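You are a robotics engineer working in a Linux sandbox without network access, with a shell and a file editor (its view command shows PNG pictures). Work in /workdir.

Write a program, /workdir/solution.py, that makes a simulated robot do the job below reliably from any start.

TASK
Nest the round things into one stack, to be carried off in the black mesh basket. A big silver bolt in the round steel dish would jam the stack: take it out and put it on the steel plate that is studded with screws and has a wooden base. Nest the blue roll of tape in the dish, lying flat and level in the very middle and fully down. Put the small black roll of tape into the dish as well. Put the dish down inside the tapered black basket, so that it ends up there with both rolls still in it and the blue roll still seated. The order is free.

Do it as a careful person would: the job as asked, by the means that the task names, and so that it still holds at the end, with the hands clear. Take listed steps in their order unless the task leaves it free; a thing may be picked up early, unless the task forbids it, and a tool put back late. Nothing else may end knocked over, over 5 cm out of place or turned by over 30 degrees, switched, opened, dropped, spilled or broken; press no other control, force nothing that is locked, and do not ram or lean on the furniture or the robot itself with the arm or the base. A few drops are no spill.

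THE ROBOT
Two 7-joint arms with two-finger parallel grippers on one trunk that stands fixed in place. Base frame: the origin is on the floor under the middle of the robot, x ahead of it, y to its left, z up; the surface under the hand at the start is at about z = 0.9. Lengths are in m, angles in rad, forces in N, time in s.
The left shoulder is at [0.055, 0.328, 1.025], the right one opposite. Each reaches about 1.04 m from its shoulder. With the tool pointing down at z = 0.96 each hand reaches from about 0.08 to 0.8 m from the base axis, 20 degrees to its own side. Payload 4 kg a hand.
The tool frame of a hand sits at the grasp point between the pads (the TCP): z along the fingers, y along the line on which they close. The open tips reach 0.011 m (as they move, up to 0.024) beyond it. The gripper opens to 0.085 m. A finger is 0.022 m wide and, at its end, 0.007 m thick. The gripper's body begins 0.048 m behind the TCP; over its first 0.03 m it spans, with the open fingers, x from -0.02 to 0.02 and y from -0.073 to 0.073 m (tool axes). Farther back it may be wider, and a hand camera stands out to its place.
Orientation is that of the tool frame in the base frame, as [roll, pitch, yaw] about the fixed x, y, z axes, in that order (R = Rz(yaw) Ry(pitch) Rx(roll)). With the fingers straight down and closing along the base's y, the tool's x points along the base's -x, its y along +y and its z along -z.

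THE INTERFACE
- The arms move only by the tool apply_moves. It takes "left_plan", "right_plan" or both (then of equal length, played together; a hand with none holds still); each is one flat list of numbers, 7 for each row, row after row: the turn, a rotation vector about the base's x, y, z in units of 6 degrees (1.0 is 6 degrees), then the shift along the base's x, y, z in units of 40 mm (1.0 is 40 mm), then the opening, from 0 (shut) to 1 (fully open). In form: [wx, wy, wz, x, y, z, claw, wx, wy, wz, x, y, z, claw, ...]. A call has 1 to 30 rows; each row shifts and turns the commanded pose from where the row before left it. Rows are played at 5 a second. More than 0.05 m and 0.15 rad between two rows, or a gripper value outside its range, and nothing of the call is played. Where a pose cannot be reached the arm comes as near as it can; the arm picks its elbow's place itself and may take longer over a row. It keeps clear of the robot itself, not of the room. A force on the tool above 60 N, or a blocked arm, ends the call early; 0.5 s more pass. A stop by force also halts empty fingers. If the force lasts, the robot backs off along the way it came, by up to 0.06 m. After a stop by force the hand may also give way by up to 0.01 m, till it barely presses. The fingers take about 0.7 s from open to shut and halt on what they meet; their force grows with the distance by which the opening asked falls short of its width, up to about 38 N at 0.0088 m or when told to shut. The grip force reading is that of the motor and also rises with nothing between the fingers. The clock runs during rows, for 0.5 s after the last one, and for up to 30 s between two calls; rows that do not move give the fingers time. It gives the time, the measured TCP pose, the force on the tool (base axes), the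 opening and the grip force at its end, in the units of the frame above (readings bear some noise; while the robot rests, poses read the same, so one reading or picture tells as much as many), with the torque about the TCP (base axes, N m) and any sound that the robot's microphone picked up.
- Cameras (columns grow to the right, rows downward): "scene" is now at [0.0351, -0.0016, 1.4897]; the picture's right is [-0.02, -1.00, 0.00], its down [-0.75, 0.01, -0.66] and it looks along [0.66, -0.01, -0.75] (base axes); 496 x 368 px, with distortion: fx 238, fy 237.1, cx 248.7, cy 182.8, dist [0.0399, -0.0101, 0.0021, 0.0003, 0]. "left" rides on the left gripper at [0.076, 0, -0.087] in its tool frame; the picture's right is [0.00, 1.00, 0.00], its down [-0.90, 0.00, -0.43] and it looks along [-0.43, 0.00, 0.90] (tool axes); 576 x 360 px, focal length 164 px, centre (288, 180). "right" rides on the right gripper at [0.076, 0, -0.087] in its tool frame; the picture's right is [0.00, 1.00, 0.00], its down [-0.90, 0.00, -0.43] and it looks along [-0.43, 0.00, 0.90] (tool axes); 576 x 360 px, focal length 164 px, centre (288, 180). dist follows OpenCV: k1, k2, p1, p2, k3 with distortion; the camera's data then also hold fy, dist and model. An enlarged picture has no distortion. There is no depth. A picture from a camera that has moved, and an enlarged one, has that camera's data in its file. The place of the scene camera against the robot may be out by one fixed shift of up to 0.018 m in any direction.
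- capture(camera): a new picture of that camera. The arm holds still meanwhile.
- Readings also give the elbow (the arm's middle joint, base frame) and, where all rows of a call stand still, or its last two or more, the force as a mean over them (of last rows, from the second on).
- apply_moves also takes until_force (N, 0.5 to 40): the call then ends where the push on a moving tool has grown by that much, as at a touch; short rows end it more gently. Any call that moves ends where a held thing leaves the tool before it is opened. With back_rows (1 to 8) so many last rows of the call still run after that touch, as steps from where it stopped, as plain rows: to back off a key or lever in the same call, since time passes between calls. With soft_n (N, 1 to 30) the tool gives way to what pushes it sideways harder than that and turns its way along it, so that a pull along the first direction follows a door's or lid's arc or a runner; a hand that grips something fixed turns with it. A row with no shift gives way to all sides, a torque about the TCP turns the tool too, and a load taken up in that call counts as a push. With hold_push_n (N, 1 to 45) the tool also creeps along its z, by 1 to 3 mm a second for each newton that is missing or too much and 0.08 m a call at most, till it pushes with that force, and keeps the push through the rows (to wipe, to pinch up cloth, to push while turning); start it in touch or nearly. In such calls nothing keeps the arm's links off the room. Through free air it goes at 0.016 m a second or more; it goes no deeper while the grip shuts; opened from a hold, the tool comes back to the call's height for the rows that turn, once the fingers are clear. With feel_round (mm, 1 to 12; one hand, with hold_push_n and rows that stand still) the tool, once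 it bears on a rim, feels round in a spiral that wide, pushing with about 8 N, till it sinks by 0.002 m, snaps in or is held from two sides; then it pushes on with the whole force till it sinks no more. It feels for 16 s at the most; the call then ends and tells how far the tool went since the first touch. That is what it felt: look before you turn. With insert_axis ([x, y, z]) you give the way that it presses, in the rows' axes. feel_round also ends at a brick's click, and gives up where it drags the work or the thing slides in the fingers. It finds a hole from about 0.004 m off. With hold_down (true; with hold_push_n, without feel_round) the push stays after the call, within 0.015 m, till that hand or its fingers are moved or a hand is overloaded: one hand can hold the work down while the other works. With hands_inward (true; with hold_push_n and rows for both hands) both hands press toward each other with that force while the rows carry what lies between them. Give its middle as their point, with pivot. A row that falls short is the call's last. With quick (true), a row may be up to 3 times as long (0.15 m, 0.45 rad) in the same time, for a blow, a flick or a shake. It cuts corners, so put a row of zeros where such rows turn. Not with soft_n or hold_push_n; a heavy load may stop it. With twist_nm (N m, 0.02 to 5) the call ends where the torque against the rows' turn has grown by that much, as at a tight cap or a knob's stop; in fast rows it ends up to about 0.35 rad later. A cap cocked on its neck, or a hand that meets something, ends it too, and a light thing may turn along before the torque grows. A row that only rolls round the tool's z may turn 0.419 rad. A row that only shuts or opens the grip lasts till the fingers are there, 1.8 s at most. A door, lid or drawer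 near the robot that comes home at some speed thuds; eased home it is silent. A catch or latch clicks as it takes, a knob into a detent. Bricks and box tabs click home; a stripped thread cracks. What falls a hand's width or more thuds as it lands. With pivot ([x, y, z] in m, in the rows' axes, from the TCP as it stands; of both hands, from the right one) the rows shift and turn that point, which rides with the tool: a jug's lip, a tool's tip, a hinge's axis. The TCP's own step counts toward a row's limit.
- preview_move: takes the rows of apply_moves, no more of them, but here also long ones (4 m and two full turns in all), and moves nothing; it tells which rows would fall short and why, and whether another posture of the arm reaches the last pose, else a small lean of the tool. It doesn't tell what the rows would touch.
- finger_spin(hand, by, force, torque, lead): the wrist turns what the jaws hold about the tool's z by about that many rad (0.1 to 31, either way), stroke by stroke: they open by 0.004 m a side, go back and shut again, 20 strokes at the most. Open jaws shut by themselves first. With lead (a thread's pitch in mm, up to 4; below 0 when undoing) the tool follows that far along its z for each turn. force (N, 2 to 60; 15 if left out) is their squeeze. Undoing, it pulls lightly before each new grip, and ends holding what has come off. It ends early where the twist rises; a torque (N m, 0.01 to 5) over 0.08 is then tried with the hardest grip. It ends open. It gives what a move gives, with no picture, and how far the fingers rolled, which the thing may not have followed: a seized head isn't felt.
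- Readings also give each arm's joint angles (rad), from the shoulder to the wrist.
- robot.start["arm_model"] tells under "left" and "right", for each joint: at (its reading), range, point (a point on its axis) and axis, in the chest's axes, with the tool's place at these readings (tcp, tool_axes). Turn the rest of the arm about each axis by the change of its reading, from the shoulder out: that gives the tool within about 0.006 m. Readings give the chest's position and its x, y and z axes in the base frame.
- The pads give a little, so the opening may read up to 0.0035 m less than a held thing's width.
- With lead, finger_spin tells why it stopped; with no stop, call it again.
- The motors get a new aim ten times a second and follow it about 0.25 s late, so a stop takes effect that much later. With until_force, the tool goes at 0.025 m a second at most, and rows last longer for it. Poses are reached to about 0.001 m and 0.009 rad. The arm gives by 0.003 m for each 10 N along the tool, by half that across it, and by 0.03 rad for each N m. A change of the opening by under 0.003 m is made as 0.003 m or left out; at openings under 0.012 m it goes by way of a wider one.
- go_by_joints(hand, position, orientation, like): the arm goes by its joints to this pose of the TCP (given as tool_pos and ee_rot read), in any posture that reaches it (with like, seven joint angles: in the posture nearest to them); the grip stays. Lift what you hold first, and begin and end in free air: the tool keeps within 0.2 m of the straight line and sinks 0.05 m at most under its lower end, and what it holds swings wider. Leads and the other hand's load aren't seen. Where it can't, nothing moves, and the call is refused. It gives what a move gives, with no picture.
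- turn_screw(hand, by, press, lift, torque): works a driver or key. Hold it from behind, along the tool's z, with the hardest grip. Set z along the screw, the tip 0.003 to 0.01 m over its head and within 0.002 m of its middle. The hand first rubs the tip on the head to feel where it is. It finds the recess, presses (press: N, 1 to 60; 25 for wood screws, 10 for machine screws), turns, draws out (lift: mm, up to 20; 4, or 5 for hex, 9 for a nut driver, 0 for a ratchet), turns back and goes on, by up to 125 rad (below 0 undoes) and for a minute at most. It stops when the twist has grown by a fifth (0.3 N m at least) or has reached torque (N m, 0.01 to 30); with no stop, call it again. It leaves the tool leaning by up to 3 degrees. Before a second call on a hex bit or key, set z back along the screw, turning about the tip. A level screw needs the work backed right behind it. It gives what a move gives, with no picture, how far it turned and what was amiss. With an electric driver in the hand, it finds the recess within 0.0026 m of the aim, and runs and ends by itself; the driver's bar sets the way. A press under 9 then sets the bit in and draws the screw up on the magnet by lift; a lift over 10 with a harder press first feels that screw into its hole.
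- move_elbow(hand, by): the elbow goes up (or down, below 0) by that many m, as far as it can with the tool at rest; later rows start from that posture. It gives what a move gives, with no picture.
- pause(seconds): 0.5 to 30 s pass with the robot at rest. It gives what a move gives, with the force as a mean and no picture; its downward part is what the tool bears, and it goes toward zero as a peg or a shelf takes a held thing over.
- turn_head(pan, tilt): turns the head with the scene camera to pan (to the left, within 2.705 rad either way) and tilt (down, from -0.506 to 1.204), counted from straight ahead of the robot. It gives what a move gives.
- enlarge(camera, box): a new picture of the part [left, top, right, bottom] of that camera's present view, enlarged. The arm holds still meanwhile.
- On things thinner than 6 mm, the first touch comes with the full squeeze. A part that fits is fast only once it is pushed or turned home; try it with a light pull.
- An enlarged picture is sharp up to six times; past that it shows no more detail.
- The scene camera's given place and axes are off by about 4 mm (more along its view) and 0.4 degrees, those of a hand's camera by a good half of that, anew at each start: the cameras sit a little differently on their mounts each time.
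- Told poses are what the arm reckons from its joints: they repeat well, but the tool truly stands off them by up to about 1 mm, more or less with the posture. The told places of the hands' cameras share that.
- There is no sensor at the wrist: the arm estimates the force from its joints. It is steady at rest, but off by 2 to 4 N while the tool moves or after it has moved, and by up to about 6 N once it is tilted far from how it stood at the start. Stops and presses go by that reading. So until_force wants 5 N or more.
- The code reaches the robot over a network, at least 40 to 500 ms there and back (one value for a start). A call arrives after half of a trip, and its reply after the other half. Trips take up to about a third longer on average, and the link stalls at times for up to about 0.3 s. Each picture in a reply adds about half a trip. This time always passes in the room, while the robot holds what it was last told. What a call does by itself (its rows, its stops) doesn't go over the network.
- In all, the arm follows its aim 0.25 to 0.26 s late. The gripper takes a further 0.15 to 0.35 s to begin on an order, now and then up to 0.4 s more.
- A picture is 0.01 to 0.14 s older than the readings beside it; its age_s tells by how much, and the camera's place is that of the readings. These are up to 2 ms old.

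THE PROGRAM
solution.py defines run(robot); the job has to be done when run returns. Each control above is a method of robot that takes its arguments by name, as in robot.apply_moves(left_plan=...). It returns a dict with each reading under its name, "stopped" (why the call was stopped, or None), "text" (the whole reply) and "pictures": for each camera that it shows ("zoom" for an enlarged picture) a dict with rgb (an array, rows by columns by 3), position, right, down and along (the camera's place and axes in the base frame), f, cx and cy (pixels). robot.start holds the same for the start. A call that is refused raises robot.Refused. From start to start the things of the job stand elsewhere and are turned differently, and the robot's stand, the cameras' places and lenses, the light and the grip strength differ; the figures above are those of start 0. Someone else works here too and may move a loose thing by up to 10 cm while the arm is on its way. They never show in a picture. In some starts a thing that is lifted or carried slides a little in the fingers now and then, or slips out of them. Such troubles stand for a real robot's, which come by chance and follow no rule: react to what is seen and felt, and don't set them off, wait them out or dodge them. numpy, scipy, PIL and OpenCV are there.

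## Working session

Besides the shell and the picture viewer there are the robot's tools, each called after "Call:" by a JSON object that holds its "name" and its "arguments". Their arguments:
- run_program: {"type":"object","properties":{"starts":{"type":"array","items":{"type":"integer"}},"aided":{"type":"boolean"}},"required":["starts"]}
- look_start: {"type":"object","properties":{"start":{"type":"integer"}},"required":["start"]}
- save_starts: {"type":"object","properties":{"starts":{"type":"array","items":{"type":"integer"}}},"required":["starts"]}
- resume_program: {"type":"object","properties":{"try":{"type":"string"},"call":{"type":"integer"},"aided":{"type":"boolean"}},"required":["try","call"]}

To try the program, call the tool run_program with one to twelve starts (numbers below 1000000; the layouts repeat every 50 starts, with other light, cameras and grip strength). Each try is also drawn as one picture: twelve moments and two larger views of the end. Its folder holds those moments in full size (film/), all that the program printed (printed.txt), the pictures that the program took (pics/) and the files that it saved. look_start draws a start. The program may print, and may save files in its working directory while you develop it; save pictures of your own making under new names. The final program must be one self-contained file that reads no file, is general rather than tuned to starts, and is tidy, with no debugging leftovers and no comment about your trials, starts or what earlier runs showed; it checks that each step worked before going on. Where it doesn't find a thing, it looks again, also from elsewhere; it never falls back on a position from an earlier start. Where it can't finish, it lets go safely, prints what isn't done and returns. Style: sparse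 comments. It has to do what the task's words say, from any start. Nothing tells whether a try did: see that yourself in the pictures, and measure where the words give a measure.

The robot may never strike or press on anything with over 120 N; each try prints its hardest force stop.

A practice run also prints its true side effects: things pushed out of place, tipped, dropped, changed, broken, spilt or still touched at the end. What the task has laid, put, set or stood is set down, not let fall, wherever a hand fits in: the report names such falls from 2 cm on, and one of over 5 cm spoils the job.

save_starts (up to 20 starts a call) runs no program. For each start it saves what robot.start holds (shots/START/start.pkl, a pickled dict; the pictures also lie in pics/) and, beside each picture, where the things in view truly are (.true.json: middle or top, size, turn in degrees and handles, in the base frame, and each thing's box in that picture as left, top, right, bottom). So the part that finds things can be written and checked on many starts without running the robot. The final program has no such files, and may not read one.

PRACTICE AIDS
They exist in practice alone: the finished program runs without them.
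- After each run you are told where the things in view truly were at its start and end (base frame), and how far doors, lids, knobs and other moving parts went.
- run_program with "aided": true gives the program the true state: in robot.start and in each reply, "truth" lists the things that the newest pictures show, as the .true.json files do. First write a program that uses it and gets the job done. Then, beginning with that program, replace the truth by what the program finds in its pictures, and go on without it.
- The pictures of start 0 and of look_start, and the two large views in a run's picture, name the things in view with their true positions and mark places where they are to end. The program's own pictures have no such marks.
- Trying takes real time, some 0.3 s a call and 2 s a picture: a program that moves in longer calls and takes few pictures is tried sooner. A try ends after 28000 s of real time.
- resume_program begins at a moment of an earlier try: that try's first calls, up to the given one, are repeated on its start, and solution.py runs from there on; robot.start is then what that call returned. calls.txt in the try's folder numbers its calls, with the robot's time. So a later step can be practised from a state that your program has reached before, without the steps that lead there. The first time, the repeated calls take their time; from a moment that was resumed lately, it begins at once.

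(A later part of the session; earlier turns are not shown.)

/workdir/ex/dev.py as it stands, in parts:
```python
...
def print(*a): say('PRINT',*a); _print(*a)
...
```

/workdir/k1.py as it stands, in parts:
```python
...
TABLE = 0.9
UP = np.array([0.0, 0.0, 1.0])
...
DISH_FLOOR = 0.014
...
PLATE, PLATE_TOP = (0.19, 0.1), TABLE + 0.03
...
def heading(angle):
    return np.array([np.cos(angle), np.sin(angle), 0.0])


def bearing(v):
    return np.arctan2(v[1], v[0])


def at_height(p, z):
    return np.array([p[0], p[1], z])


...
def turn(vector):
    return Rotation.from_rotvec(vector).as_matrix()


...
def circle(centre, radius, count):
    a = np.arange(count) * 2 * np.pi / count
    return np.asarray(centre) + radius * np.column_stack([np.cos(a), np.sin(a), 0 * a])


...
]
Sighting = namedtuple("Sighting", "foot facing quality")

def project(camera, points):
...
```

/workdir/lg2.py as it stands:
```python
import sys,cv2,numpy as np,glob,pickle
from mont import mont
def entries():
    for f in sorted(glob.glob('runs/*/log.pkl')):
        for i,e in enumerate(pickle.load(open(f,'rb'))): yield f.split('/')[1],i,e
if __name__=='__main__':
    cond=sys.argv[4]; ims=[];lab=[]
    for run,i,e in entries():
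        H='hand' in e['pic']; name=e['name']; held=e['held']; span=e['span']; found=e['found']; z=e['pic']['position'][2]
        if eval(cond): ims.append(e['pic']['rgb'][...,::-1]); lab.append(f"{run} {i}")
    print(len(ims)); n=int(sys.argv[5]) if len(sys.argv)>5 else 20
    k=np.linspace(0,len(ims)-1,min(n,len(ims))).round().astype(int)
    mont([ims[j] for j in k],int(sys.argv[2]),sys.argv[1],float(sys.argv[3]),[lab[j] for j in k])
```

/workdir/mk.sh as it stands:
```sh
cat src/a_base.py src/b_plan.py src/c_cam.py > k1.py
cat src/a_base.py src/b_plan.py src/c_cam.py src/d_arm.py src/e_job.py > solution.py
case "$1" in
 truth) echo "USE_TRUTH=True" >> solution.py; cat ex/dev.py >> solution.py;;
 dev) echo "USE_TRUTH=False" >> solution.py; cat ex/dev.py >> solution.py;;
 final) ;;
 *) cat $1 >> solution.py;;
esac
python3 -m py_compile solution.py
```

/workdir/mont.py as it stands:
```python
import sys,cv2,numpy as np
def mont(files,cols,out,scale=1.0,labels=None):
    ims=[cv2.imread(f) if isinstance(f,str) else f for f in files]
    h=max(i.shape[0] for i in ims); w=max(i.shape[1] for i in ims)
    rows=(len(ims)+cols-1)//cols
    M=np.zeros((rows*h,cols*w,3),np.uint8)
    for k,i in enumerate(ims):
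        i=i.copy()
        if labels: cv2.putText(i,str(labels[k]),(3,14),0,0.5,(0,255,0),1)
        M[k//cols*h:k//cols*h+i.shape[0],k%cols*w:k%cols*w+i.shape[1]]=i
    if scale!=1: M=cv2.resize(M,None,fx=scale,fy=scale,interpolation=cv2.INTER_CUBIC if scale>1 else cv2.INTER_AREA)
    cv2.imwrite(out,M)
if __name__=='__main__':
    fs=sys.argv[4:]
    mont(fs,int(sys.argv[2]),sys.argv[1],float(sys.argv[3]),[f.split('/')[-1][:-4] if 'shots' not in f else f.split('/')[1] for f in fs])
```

View /workdir/v/a.png

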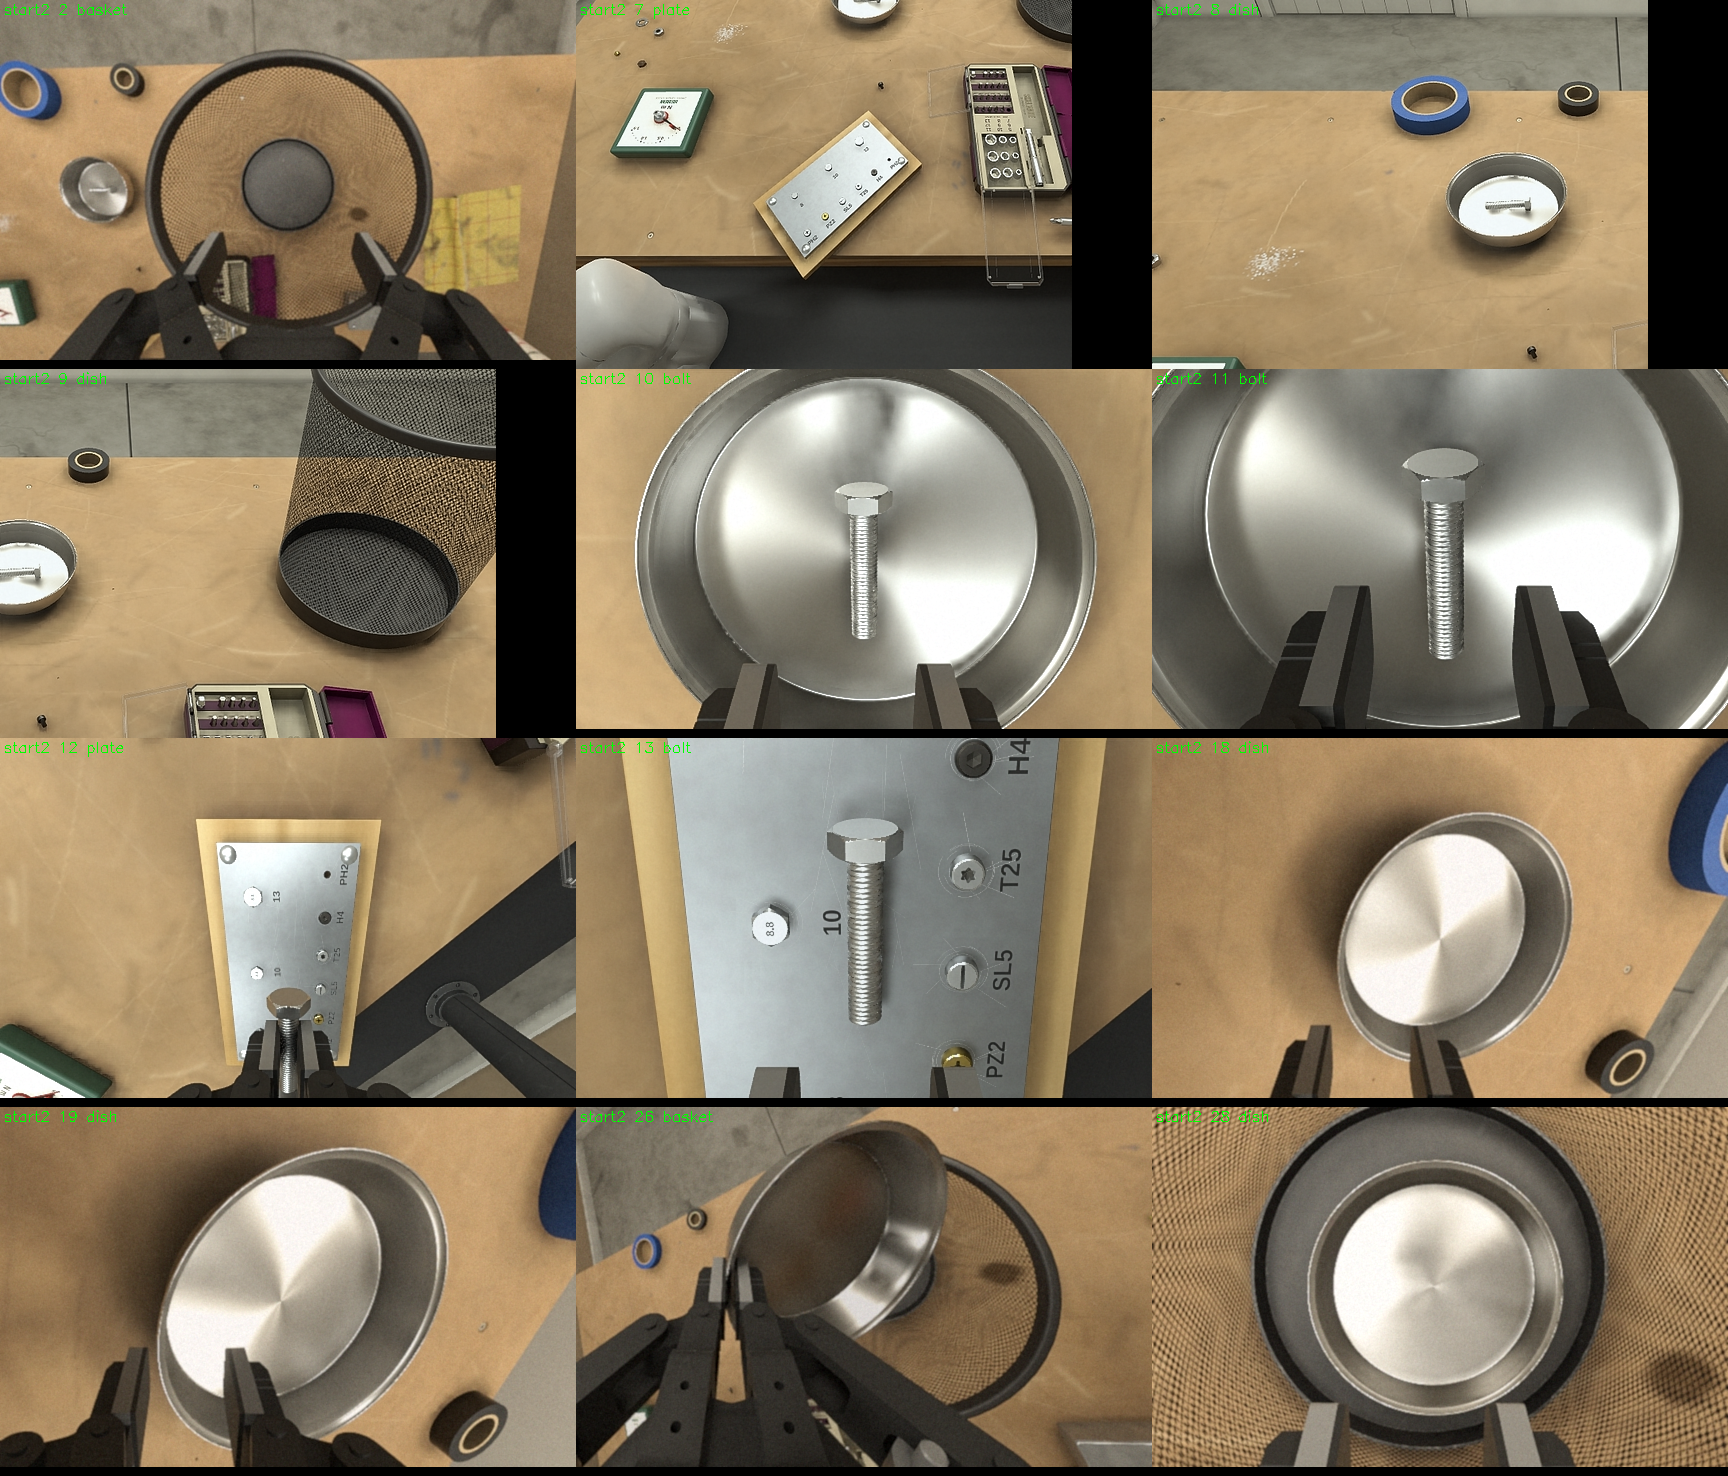

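View /workdir/v/b.png

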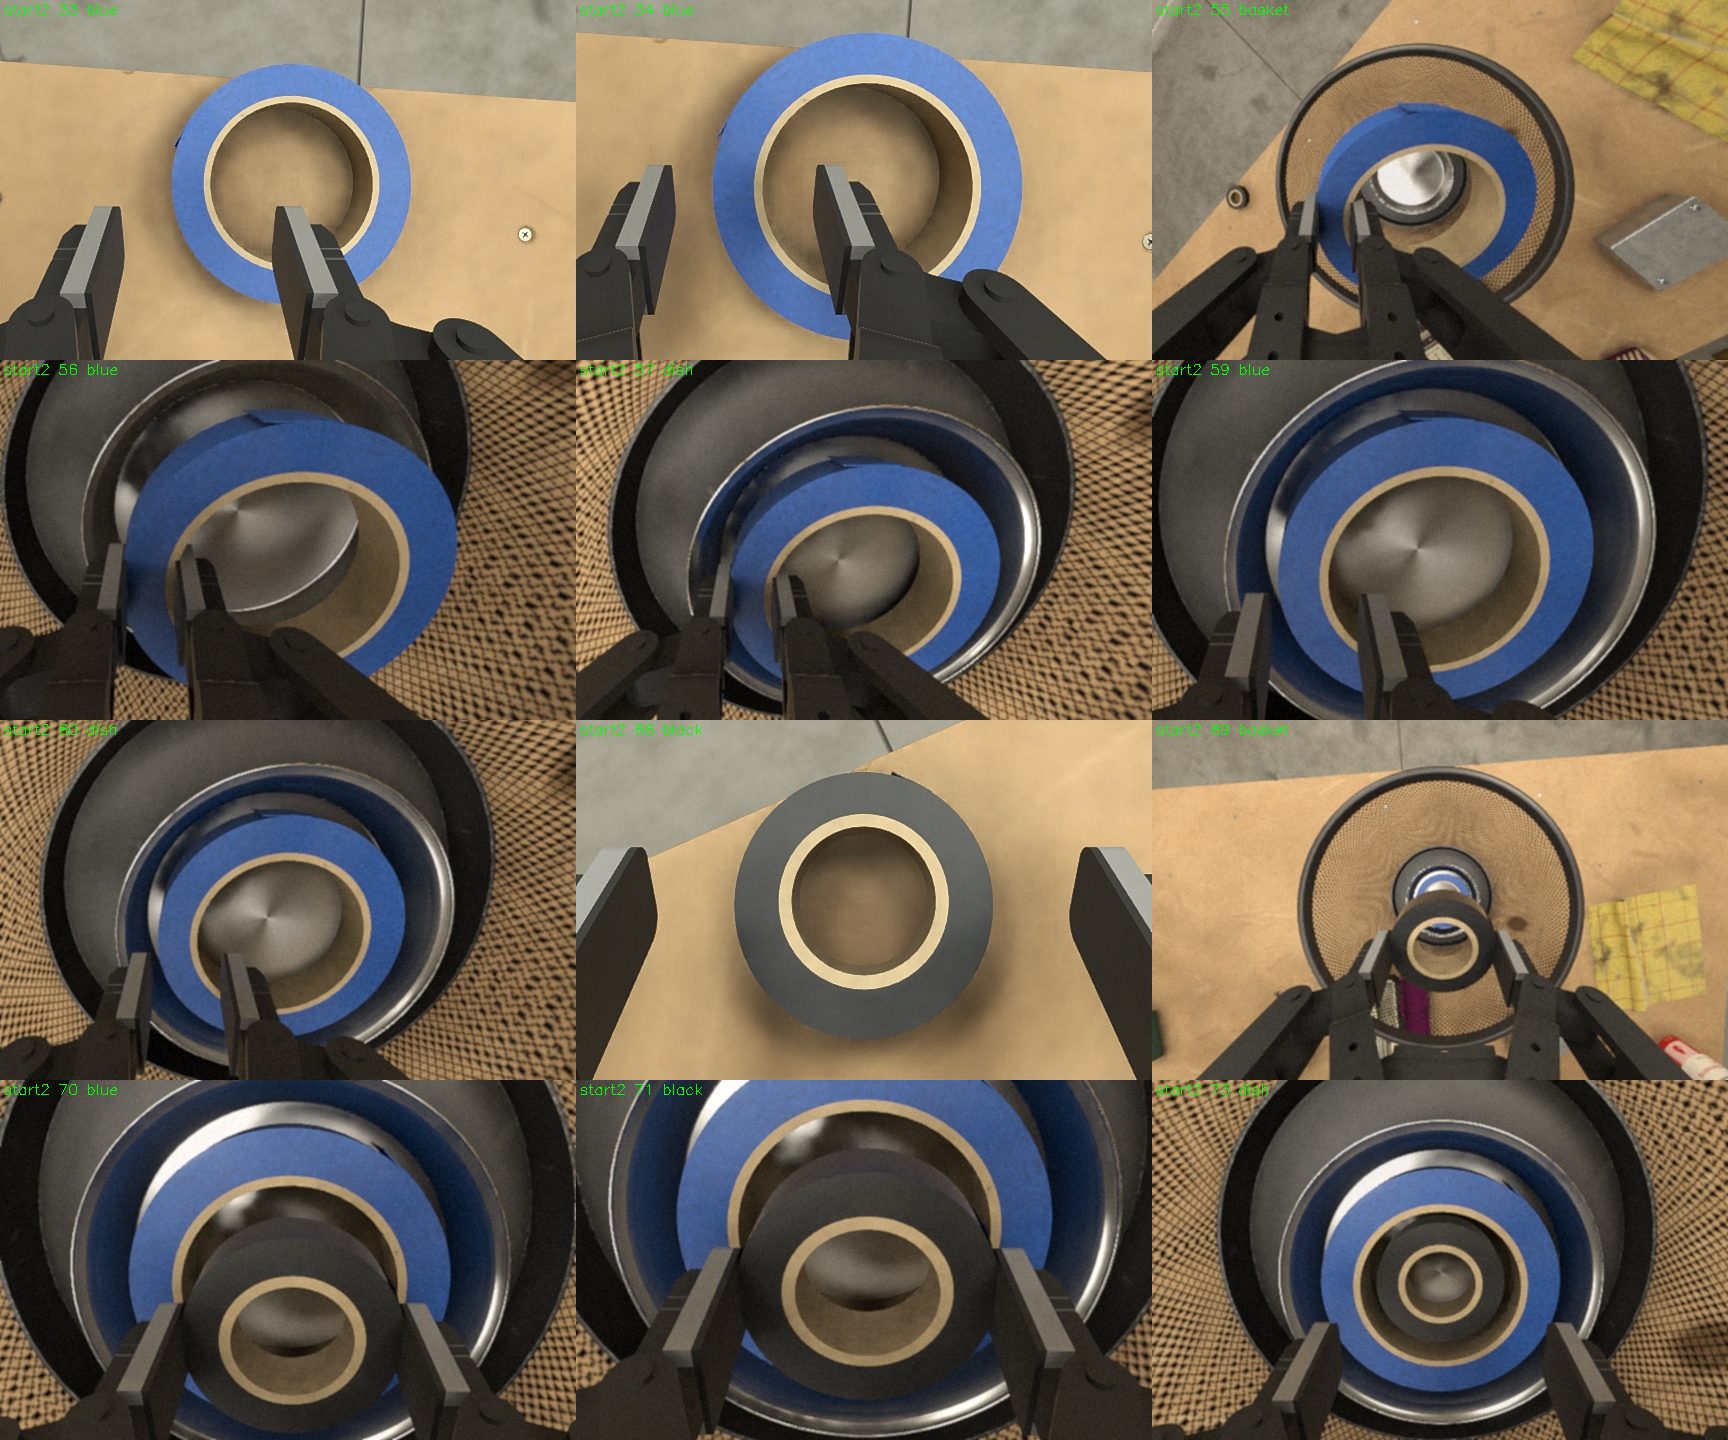

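```bash
cd /workdir && rm -f v/a.png v/b.png && sed -i "s/held=e\['held'\]/held=e.get('held')/; s/found=e\['found'\]/found=e.get('found')/" lg2.py && ls runs/*/log.pkl && python3 lg2.py v/a.png 4 0.65 "H and name=='bolt'" 16;  python3 lg2.py v/b.png 4 0.65 "H and name=='dish' and e['guess'][1]<-0.05" 20
```

```text
runs/006_start0/log.pkl
runs/007_start0/log.pkl
runs/012_start0/log.pkl
runs/013_start1/log.pkl
runs/014_start1/log.pkl
runs/015_start1/log.pkl
runs/016_start0/log.pkl
runs/016_start15/log.pkl
runs/016_start19/log.pkl
runs/016_start2/log.pkl
runs/016_start27/log.pkl
runs/016_start3/log.pklTraceback (most recent call last):
  File "/workdir/lg2.py", line 9, in <module>
    H='hand' in e['pic']; name=e['name']; held=e.get('held'); span=e['span']; found=e.get('found'); z=e['pic']['position'][2]
                                                                   ~^^^^^^^^
KeyError: 'span'
Traceback (most recent call last):
  File "/workdir/lg2.py", line 9, in <module>
    H='hand' in e['pic']; name=e['name']; held=e.get('held'); span=e['span']; found=e.get('found'); z=e['pic']['position'][2]
                                                                   ~^^^^^^^^
KeyError: 'span'
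```

```bash
cd /workdir && rm runs/00[67]_*/log.pkl runs/01[234]_*/log.pkl && python3 lg2.py v/a.png 4 0.65 "H and name=='bolt'" 16;  python3 lg2.py v/b.png 4 0.65 "H and name=='dish' and e['guess'][1]<-0.05" 20
```

```text
21
46
```

View /workdir/v/a.png

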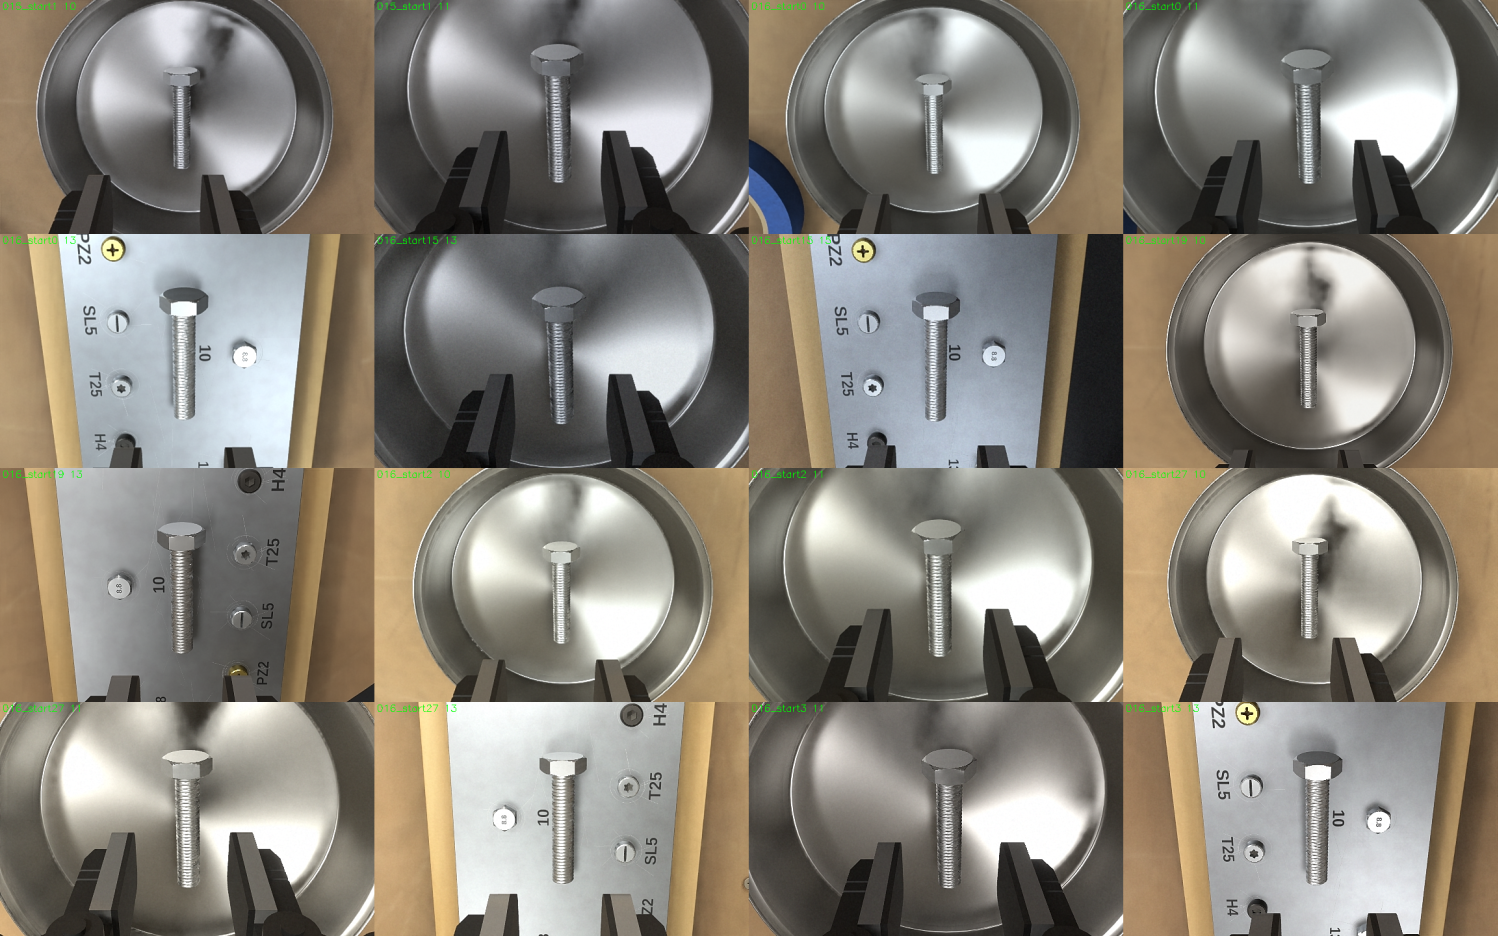

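View /workdir/v/b.png

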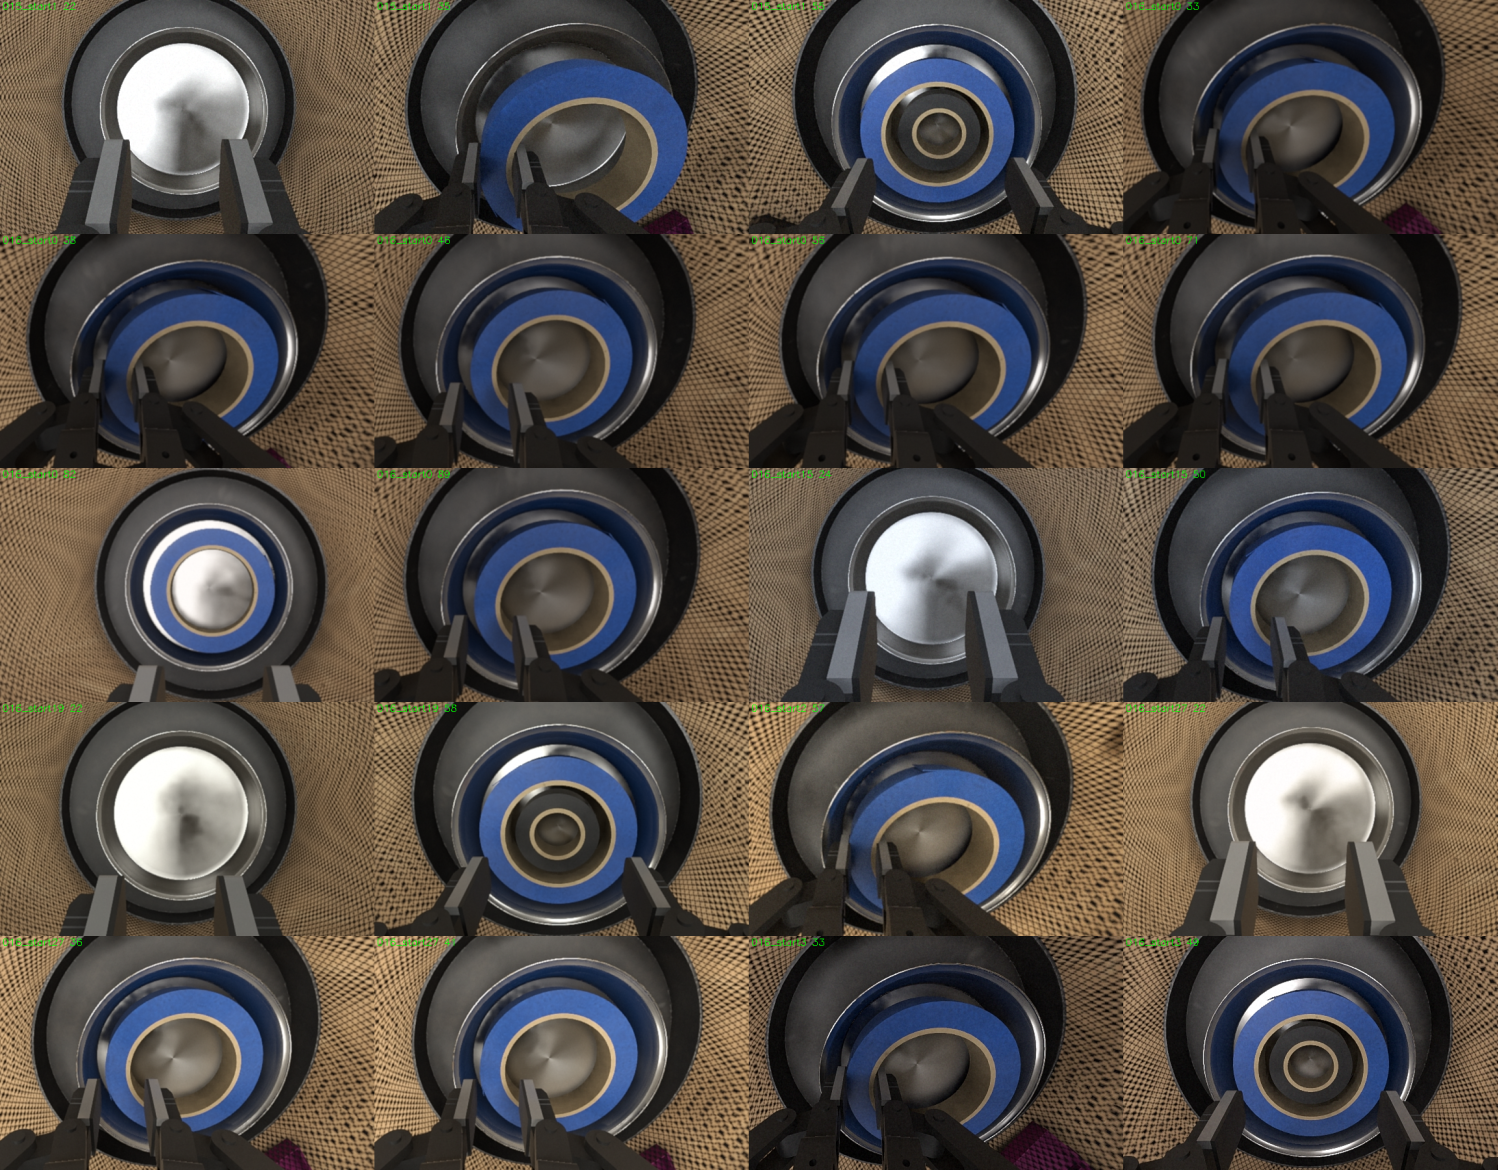

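```bash
cd /workdir && cat > prof.py <<'E'
import numpy as np,cv2
from k1 import *
from lg2 import entries
from mont import mont
H={'bolt':.009,'plate':.016,'blue':.0125,'black':.0095,'dish':.021,'basket':.145}
def tfoot(e,name=None):
    name=name or e['name']; t=e['pic']['truth'].get(name)
    return None if not t else at_height(t['centre'],t['centre'][2]-H[name])
def unroll(p,foot,z,r0,r1,step=0.0002):
    a=np.radians(np.arange(0,360,1.0)); r=np.arange(r0,r1,step)
    P=foot+np.stack([r[:,None]*np.cos(a),r[:,None]*np.sin(a),z+0*r[:,None]*a],-1)
    px=(project(p,P)-.5).astype(np.float32)
    return cv2.remap(p['rgb'][...,::-1].copy(),px[...,0],px[...,1],cv2.INTER_LINEAR)
if __name__=='__main__':
    ims=[];lab=[]
    E=[(r,i,e) for r,i,e in entries() if 'hand' in e['pic'] and e['name']=='dish' and e['found']]
    for r,i,e in E[::4][:20]:
        im=unroll(e['pic'],tfoot(e),.042,.062,.086); im[::25,:8]=(0,0,255)
        ims.append(im); lab.append(f'{r[4:]} {i}')
    E=[(r,i,e) for r,i,e in entries() if 'hand' in e['pic'] and e['name']=='basket' and e['found'] and not e['held']]
    for r,i,e in E[::5][:4]:
        im=unroll(e['pic'],tfoot(e),.285,.114,.138); im[::25,:8]=(0,0,255)
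        ims.append(im); lab.append(f'{r[4:]} {i}')
    for r,i,e in E[::5][:4]:
        im=unroll(e['pic'],tfoot(e),.03,.08,.128,.0004); im[::25,:8]=(0,0,255)
        ims.append(im); lab.append(f'{r[4:]} {i}')
    mont(ims,4,'v/a.png',1,lab)
E
python3 prof.py && echo ok
```

```text
ok
```

View /workdir/v/a.png

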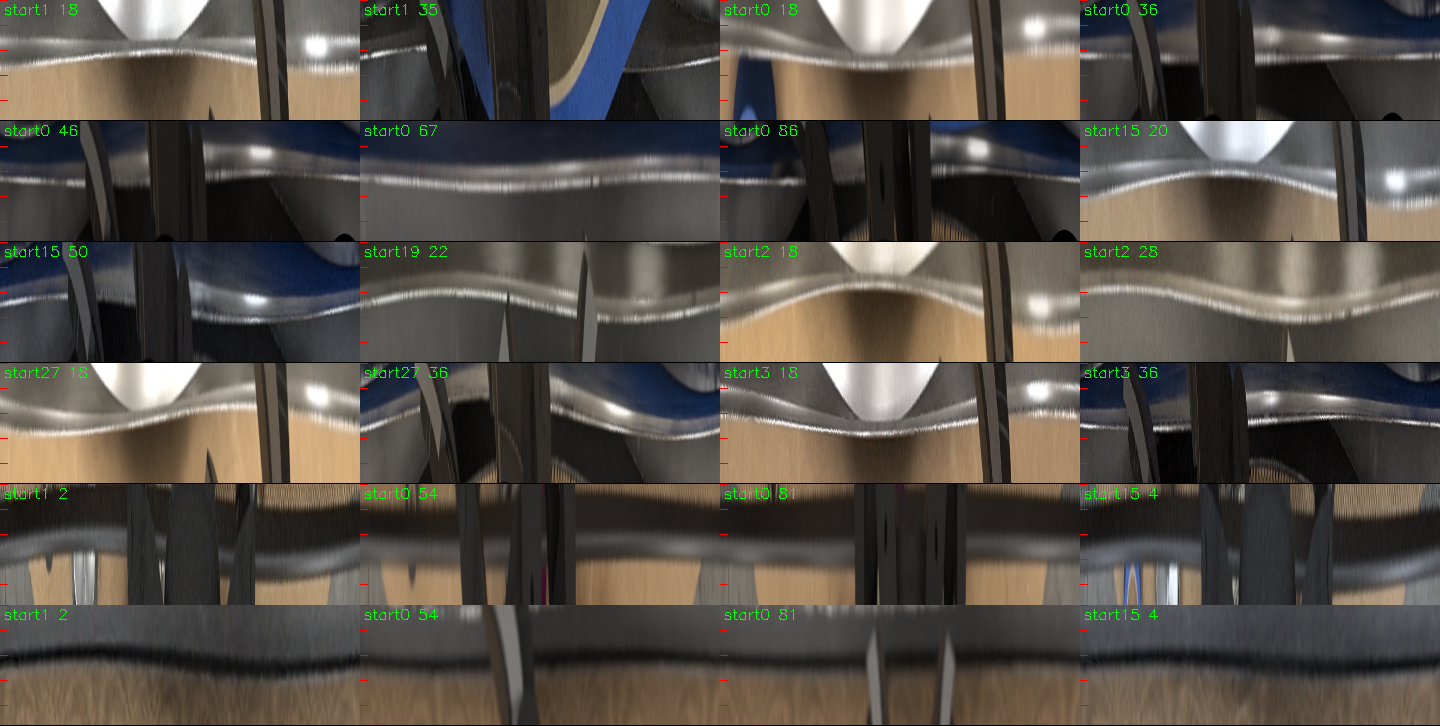

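```bash
cd /workdir && cat > src/c_cam.py <<'E'
# ---------------------------------------------------------------- pictures

VIEW_AXES = ("right", "down", "along")
HEAD_TILT = 0.87
# For each pan of the head: squares (x, y, half side) to search for the round things, and for the plate.
SCENE_AREAS = [
    (0.0, ([(0.75, 0.24, 0.26), (0.75, -0.2, 0.26)], [(0.33, 0.13, 0.24)])),
    (0.0, ([(0.35, 0.22, 0.24), (0.35, -0.22, 0.24)], [(0.45, 0.0, 0.4)])),
    (0.6, ([(0.7, 0.6, 0.3)], [(0.35, 0.5, 0.3)])),
    (-0.6, ([(0.7, -0.6, 0.3)], [(0.35, -0.5, 0.3)])),
]
Sighting = namedtuple("Sighting", "foot facing quality")
# grain: the pitch of the first search; least: the agreement that counts as found.
Look = namedtuple("Look", "radius height grain least")
LOOKS = {
    "bolt": Look(0.03, 0.02, 0.003, 0.3), "plate": Look(0.11, 0.03, 0.008, 0.3),
    "dish": Look(0.075, 0.042, 0.003, 0.2), "basket": Look(0.13, 0.29, 0.005, 0.25),
    "blue": Look(0.055, 0.025, 0.004, 0.3), "black": Look(0.031, 0.019, 0.0025, 0.3),
}
# At the points, the channel should be higher on the side `high` than on the side `low`.
Cue = namedtuple("Cue", "channel points low high exact")


def project(camera, points):
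    offset = np.asarray(points) - camera["position"]
    depth = np.maximum(offset @ camera["along"], 1e-3)
    return np.stack([camera["cx"] + camera["f"] * (offset @ camera["right"]) / depth,
                     camera["cy"] + camera["f"] * (offset @ camera["down"]) / depth], -1)


def outline(name, foot, margin):
    return np.vstack([circle(foot + UP * z, LOOKS[name].radius + margin, 12) for z in (0, LOOKS[name].height)])


def blurred(image, sigma):
    return cv2.GaussianBlur(image, (0, 0), max(sigma, 0.4))


def channel(picture, name, sigma):
    """Brightness, warmth of colour or fine texture, scaled so that a clear edge changes it by one or more."""
    rgb = picture["rgb"].astype(np.float32) + 10
    if name == "busy":
        light = np.log(blurred(rgb.mean(2), 0.6))
        return 3 * np.log(blurred(abs(light - blurred(light, 1.5)), max(sigma, 1.5)) + 0.015)
    red, green, blue = np.moveaxis(blurred(rgb, sigma), 2, 0)
    return 6 * np.log(red + green + blue) if name == "light" else 7 * np.log(red / blue)


def edge(name, points, normals, exact=True):
    return [Cue(name, points, -normals, normals, exact)]


def ridge(name, points, normals):
    return [Cue(name, points, side * normals, 0 * normals, True) for side in (-1.5, 1.5)]


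def cues_for(name, eye, count):
    """What shows a thing that stands at the origin to a camera at eye."""
    out = circle(np.zeros(3), 1.0, count)

    def ring(radius, height):
        return radius * out + UP * np.reshape(height, (-1, 1))

    def silhouette(radius, height):
        return ring(radius, height * (out @ eye < radius))

    def sides(xs, y, z):
        normals = np.repeat([[0, 1.0, 0], [0, -1.0, 0]], len(xs), 0)
        return np.outer(np.tile(xs, 2), [1, 0, 0]) + y * normals + UP * z, normals

    if name == "blue":
        return edge("warm", ring(0.0405, 0.025), -out) + edge("warm", silhouette(0.055, 0.025), out, False)
    if name == "black":
        return (ridge("light", ring(0.0188, 0.019), out) + edge("warm", ring(0.0205, 0.019), -out, False)
                + edge("warm", silhouette(0.031, 0.019), out, False))
    if name == "dish":
        return (ridge("light", ring(0.074, 0.042), out) + edge("warm", ring(0.075, 0.042), out, False)
                + edge("light", ring(0.063, DISH_FLOOR), -out, False))
    if name == "basket":
        return (edge("light", ring(0.13, 0.285), out) + edge("warm", silhouette(0.107, 0.03), out)
                + edge("light", ring(0.12, 0.285 - 0.012 * (out @ eye < 0.12)), -out, False))
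    if name == "plate":
        along, across = np.linspace(-0.45, 0.45, count // 3), [1, 0, 2]
        long = sides(along * PLATE[0], PLATE[1] / 2, PLATE_TOP - TABLE)
        short = sides(along * PLATE[1], PLATE[0] / 2, PLATE_TOP - TABLE)
        return edge("warm", *long) + edge("warm", short[0][:, across], short[1][:, across])
    shank, normals = sides(np.linspace(-0.027, 0.02, count // 3), 0.0065, 0.007)
    ends = np.array([[-1.0, 0, 0], [1, 0, 0], [0, 1, 0], [0, -1, 0]])
    corners = np.array([[-0.031, 0, 0.006], [0.032, 0, 0.009], [0.026, 0.011, 0.009], [0.026, -0.011, 0.009]])
    return edge("busy", shank, -normals) * 2 + edge("busy", corners, -ends)


def agreement(picture, images, cues, reach, feet, yaw):
    """How well the picture shows the cues, from -1 to 1, for each of the feet."""
    view = np.array([picture[key] for key in VIEW_AXES])
    centres = ((feet - picture["position"]) @ view.T).astype(np.float32).T[:, :, None]
    total = 0.0
    for cue in cues:
        values = []
        for side in (cue.low, cue.high):
            x, y, z = centres + (view @ turn(UP * yaw) @ (cue.points + reach * side).T).astype(np.float32)[:, None]
            zoom = float(picture["f"]) / np.maximum(z, 1e-3)
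            values.append(cv2.remap(images[cue.channel], x * zoom + float(picture["cx"] - 0.5),
                                    y * zoom + float(picture["cy"] - 0.5), cv2.INTER_LINEAR, borderValue=np.nan))
        rise = np.nan_to_num(values[1] - values[0])
        total = total + (rise / (abs(rise) + 1)).mean(1)
    return total / len(cues)


def grid(*axes):
    return np.stack(np.meshgrid(*axes, indexing="ij"), -1).reshape(-1, len(axes))


def find(name, picture, guess, span):
    """The thing within span of the guess, or None. Close up, a round thing's size also gives its height."""
    look, oblong = LOOKS[name], name in ("bolt", "plate")
    ranged = not oblong and (name == "basket" or "hand" in picture)
    pixel = max((guess + UP * look.height - picture["position"]) @ picture["along"], 0.08) / picture["f"]
    finest = 0.003 if name == "bolt" else min(1.2 * pixel, look.grain)
    reaches = np.geomspace(look.grain, finest, 4)
    cues = cues_for(name, picture["position"] - guess, 24 if span > 0.05 else 48)
    images = [{key: channel(picture, key, 0.45 * reach / pixel) for key in {c.channel for c in cues}} for reach in reaches]

    steps = np.arange(-span, span + 1e-6, look.grain)
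    feet = guess + grid(steps, steps, [0.0, 0.012, 0.024] if ranged and span < 0.05 else [0.0])
    yaws = np.radians(np.arange(0, 180 if name == "plate" else 360, 8 if name == "plate" else 12)) if oblong else [0.0]
    scores = np.hstack([[agreement(picture, images[0], cues, look.grain, part, yaw) for yaw in yaws]
                        for part in np.array_split(feet, 1 + len(feet) // 4000)])
    peaks, sightings = scores.max(0), []
    for _ in range(4):
        best = peaks.argmax()
        if peaks[best] < max(0.5 * look.least, 0.7 * scores.max()):
            break
        foot, yaw = feet[best], yaws[scores[:, best].argmax()]
        peaks[np.linalg.norm(feet[:, :2] - foot[:2], axis=1) < 2.5 * look.grain] = -1
        for level, reach in enumerate(reaches):
            eye = picture["position"] - foot - UP * look.height
            cues = cues_for(name, picture["position"] - foot, 96)
            fitted = [cue for cue in cues if cue.exact or level < 2]
            for stride in (0.5 * reach, 0.25 * reach) + (0.1 * reach, 0.04 * reach) * (level == 3):
                near = stride * np.arange(-2, 3)
                tried = foot + grid(near, near, near if ranged else [0.0]) @ [[1, 0, 0], [0, 1, 0], eye / look.radius]
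                turns = yaw + near / look.radius if oblong else [0.0]
                fits = np.array([agreement(picture, images[level], fitted, reach, tried, t) for t in turns])
                i, j = np.unravel_index(fits.argmax(), fits.shape)
                foot, yaw = tried[j], turns[i]
        quality = agreement(picture, images[-1], cues, finest, foot[None], yaw)[0]
        sightings.append(Sighting(foot, heading(yaw) if oblong else None, quality))
    return max((s for s in sightings if s.quality > look.least), key=lambda s: s.quality, default=None)


E
sh mk.sh final; cat > vt.py <<'E'
import sys,time,numpy as np,k1
from k1 import *
from lg2 import entries
from prof import tfoot
np.set_printoptions(precision=1,suppress=True,linewidth=200,sign=' ')
for k in LOOKS: LOOKS[k]=LOOKS[k]._replace(least=0.05)
name=sys.argv[1]; cond=sys.argv[2]; verbose=len(sys.argv)>3
R=[];F=[];T=[]
for run,i,e in entries():
    H='hand' in e['pic']; held=e['held']; span=e['span']
    if e['name']!=name or not eval(cond): continue
    t=tfoot(e); t0=time.time(); s=find(name,e['pic'],e['guess'],span); T.append(time.time()-t0)
    inside=t is not None and abs(t-e['guess'])[:2].max()<span
    d=(s.foot-t)*1e3 if s and t is not None else None
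    good=d is not None and np.linalg.norm(d[:2])<(8 if H else 45)
    ang=''
    if good and s.facing is not None: ang=round((np.degrees(bearing(s.facing))-e['pic']['truth'][name]['yaw'])%360,1)
    if good: R.append((s.quality,*d))
    elif s: F.append(s.quality)
    if verbose or (inside and not good): print(run[4:],i,held,'in' if inside else 'out',d,s and round(s.quality,2),ang)
R=np.array(R); print(name,len(R),'good q',np.percentile(R[:,0]*100,[0,5,50,100]),'err mean',R[:,1:].mean(0),'sd',R[:,1:].std(0),'false',np.sort(F)[::-1][:8]*100,'t',round(np.mean(T),2),round(max(T),2))
E
for n in blue black dish basket plate bolt; do python3 vt.py $n H; done; for n in blue black dish basket plate; do python3 vt.py $n 'not H'; done
```

```text
blue 104 good q [ 14.9  26.3  56.7  76.6] err mean [ 0.7 -0.   3.8] sd [ 1.1  1.4  4.1] false [] t 0.02 0.03
black 41 good q [  9.6  10.8  16.9  28.2] err mean [ 0.1 -0.6  2.3] sd [ 1.9  2.4  5.7] false [] t 0.04 0.06
dish 62 good q [  8.8  14.1  21.2  59.8] err mean [-0.1  0.1 -2.2] sd [ 1.6  2.   3.9] false [] t 0.03 0.05
start19 20 dish in [  2.8   7.8  21.7] 0.11 
basket 44 good q [ 13.6  14.8  25.4  32.4] err mean [ 0.2 -0.5  2. ] sd [ 1.5  2.1  2.7] false [ 10.6   5.9] t 0.03 0.05
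plate 7 good q [ 43.2  45.7  53.   56.6] err mean [ 0.5 -0.7  0. ] sd [ 2.   1.5  0. ] false [] t 0.03 0.04
start3 11 None in [-5.2  6.1  0. ] 0.77 
bolt 20 good q [ 69.8  71.6  77.3  83.3] err mean [-1.   1.7  0. ] sd [ 1.9  2.5  0. ] false [ 76.8] t 0.08 0.1
blue 19 good q [ 50.6  51.7  77.4  80.4] err mean [-10.8   0.1  -2.3] sd [ 7.7  6.   6.6] false [ 14.4  10.1   9.9   9.9   9.4   9.3   9.1   9. ] t 0.03 0.04
black 10 good q [ 36.4  37.3  43.3  48.5] err mean [-16.    2.1   0.5] sd [ 5.3  6.5  0. ] false [ 19.2   6.4   6.2   5.    5. ] t 0.11 0.13
dish 19 good q [ 31.   31.7  38.5  45.4] err mean [-11.8  -0.9   0. ] sd [ 3.9  5.3  0. ] false [ 12.8  12.7  12.6  12.6  12.4  11.7  11.    9.7] t 0.09 0.12
basket 53 good q [ 43.6  44.9  45.9  49.9] err mean [-20.9   7.2  -2.1] sd [ 4.3  4.9  3.8] false [ 10.8  10.    9.1   8.7   8.6   8.6   8.6   8.5] t 0.05 0.09
plate 7 good q [ 59.2  61.   68.1  72.7] err mean [-4.1 -2.7  0. ] sd [ 3.   4.8  0. ] false [] t 0.08 0.09
```

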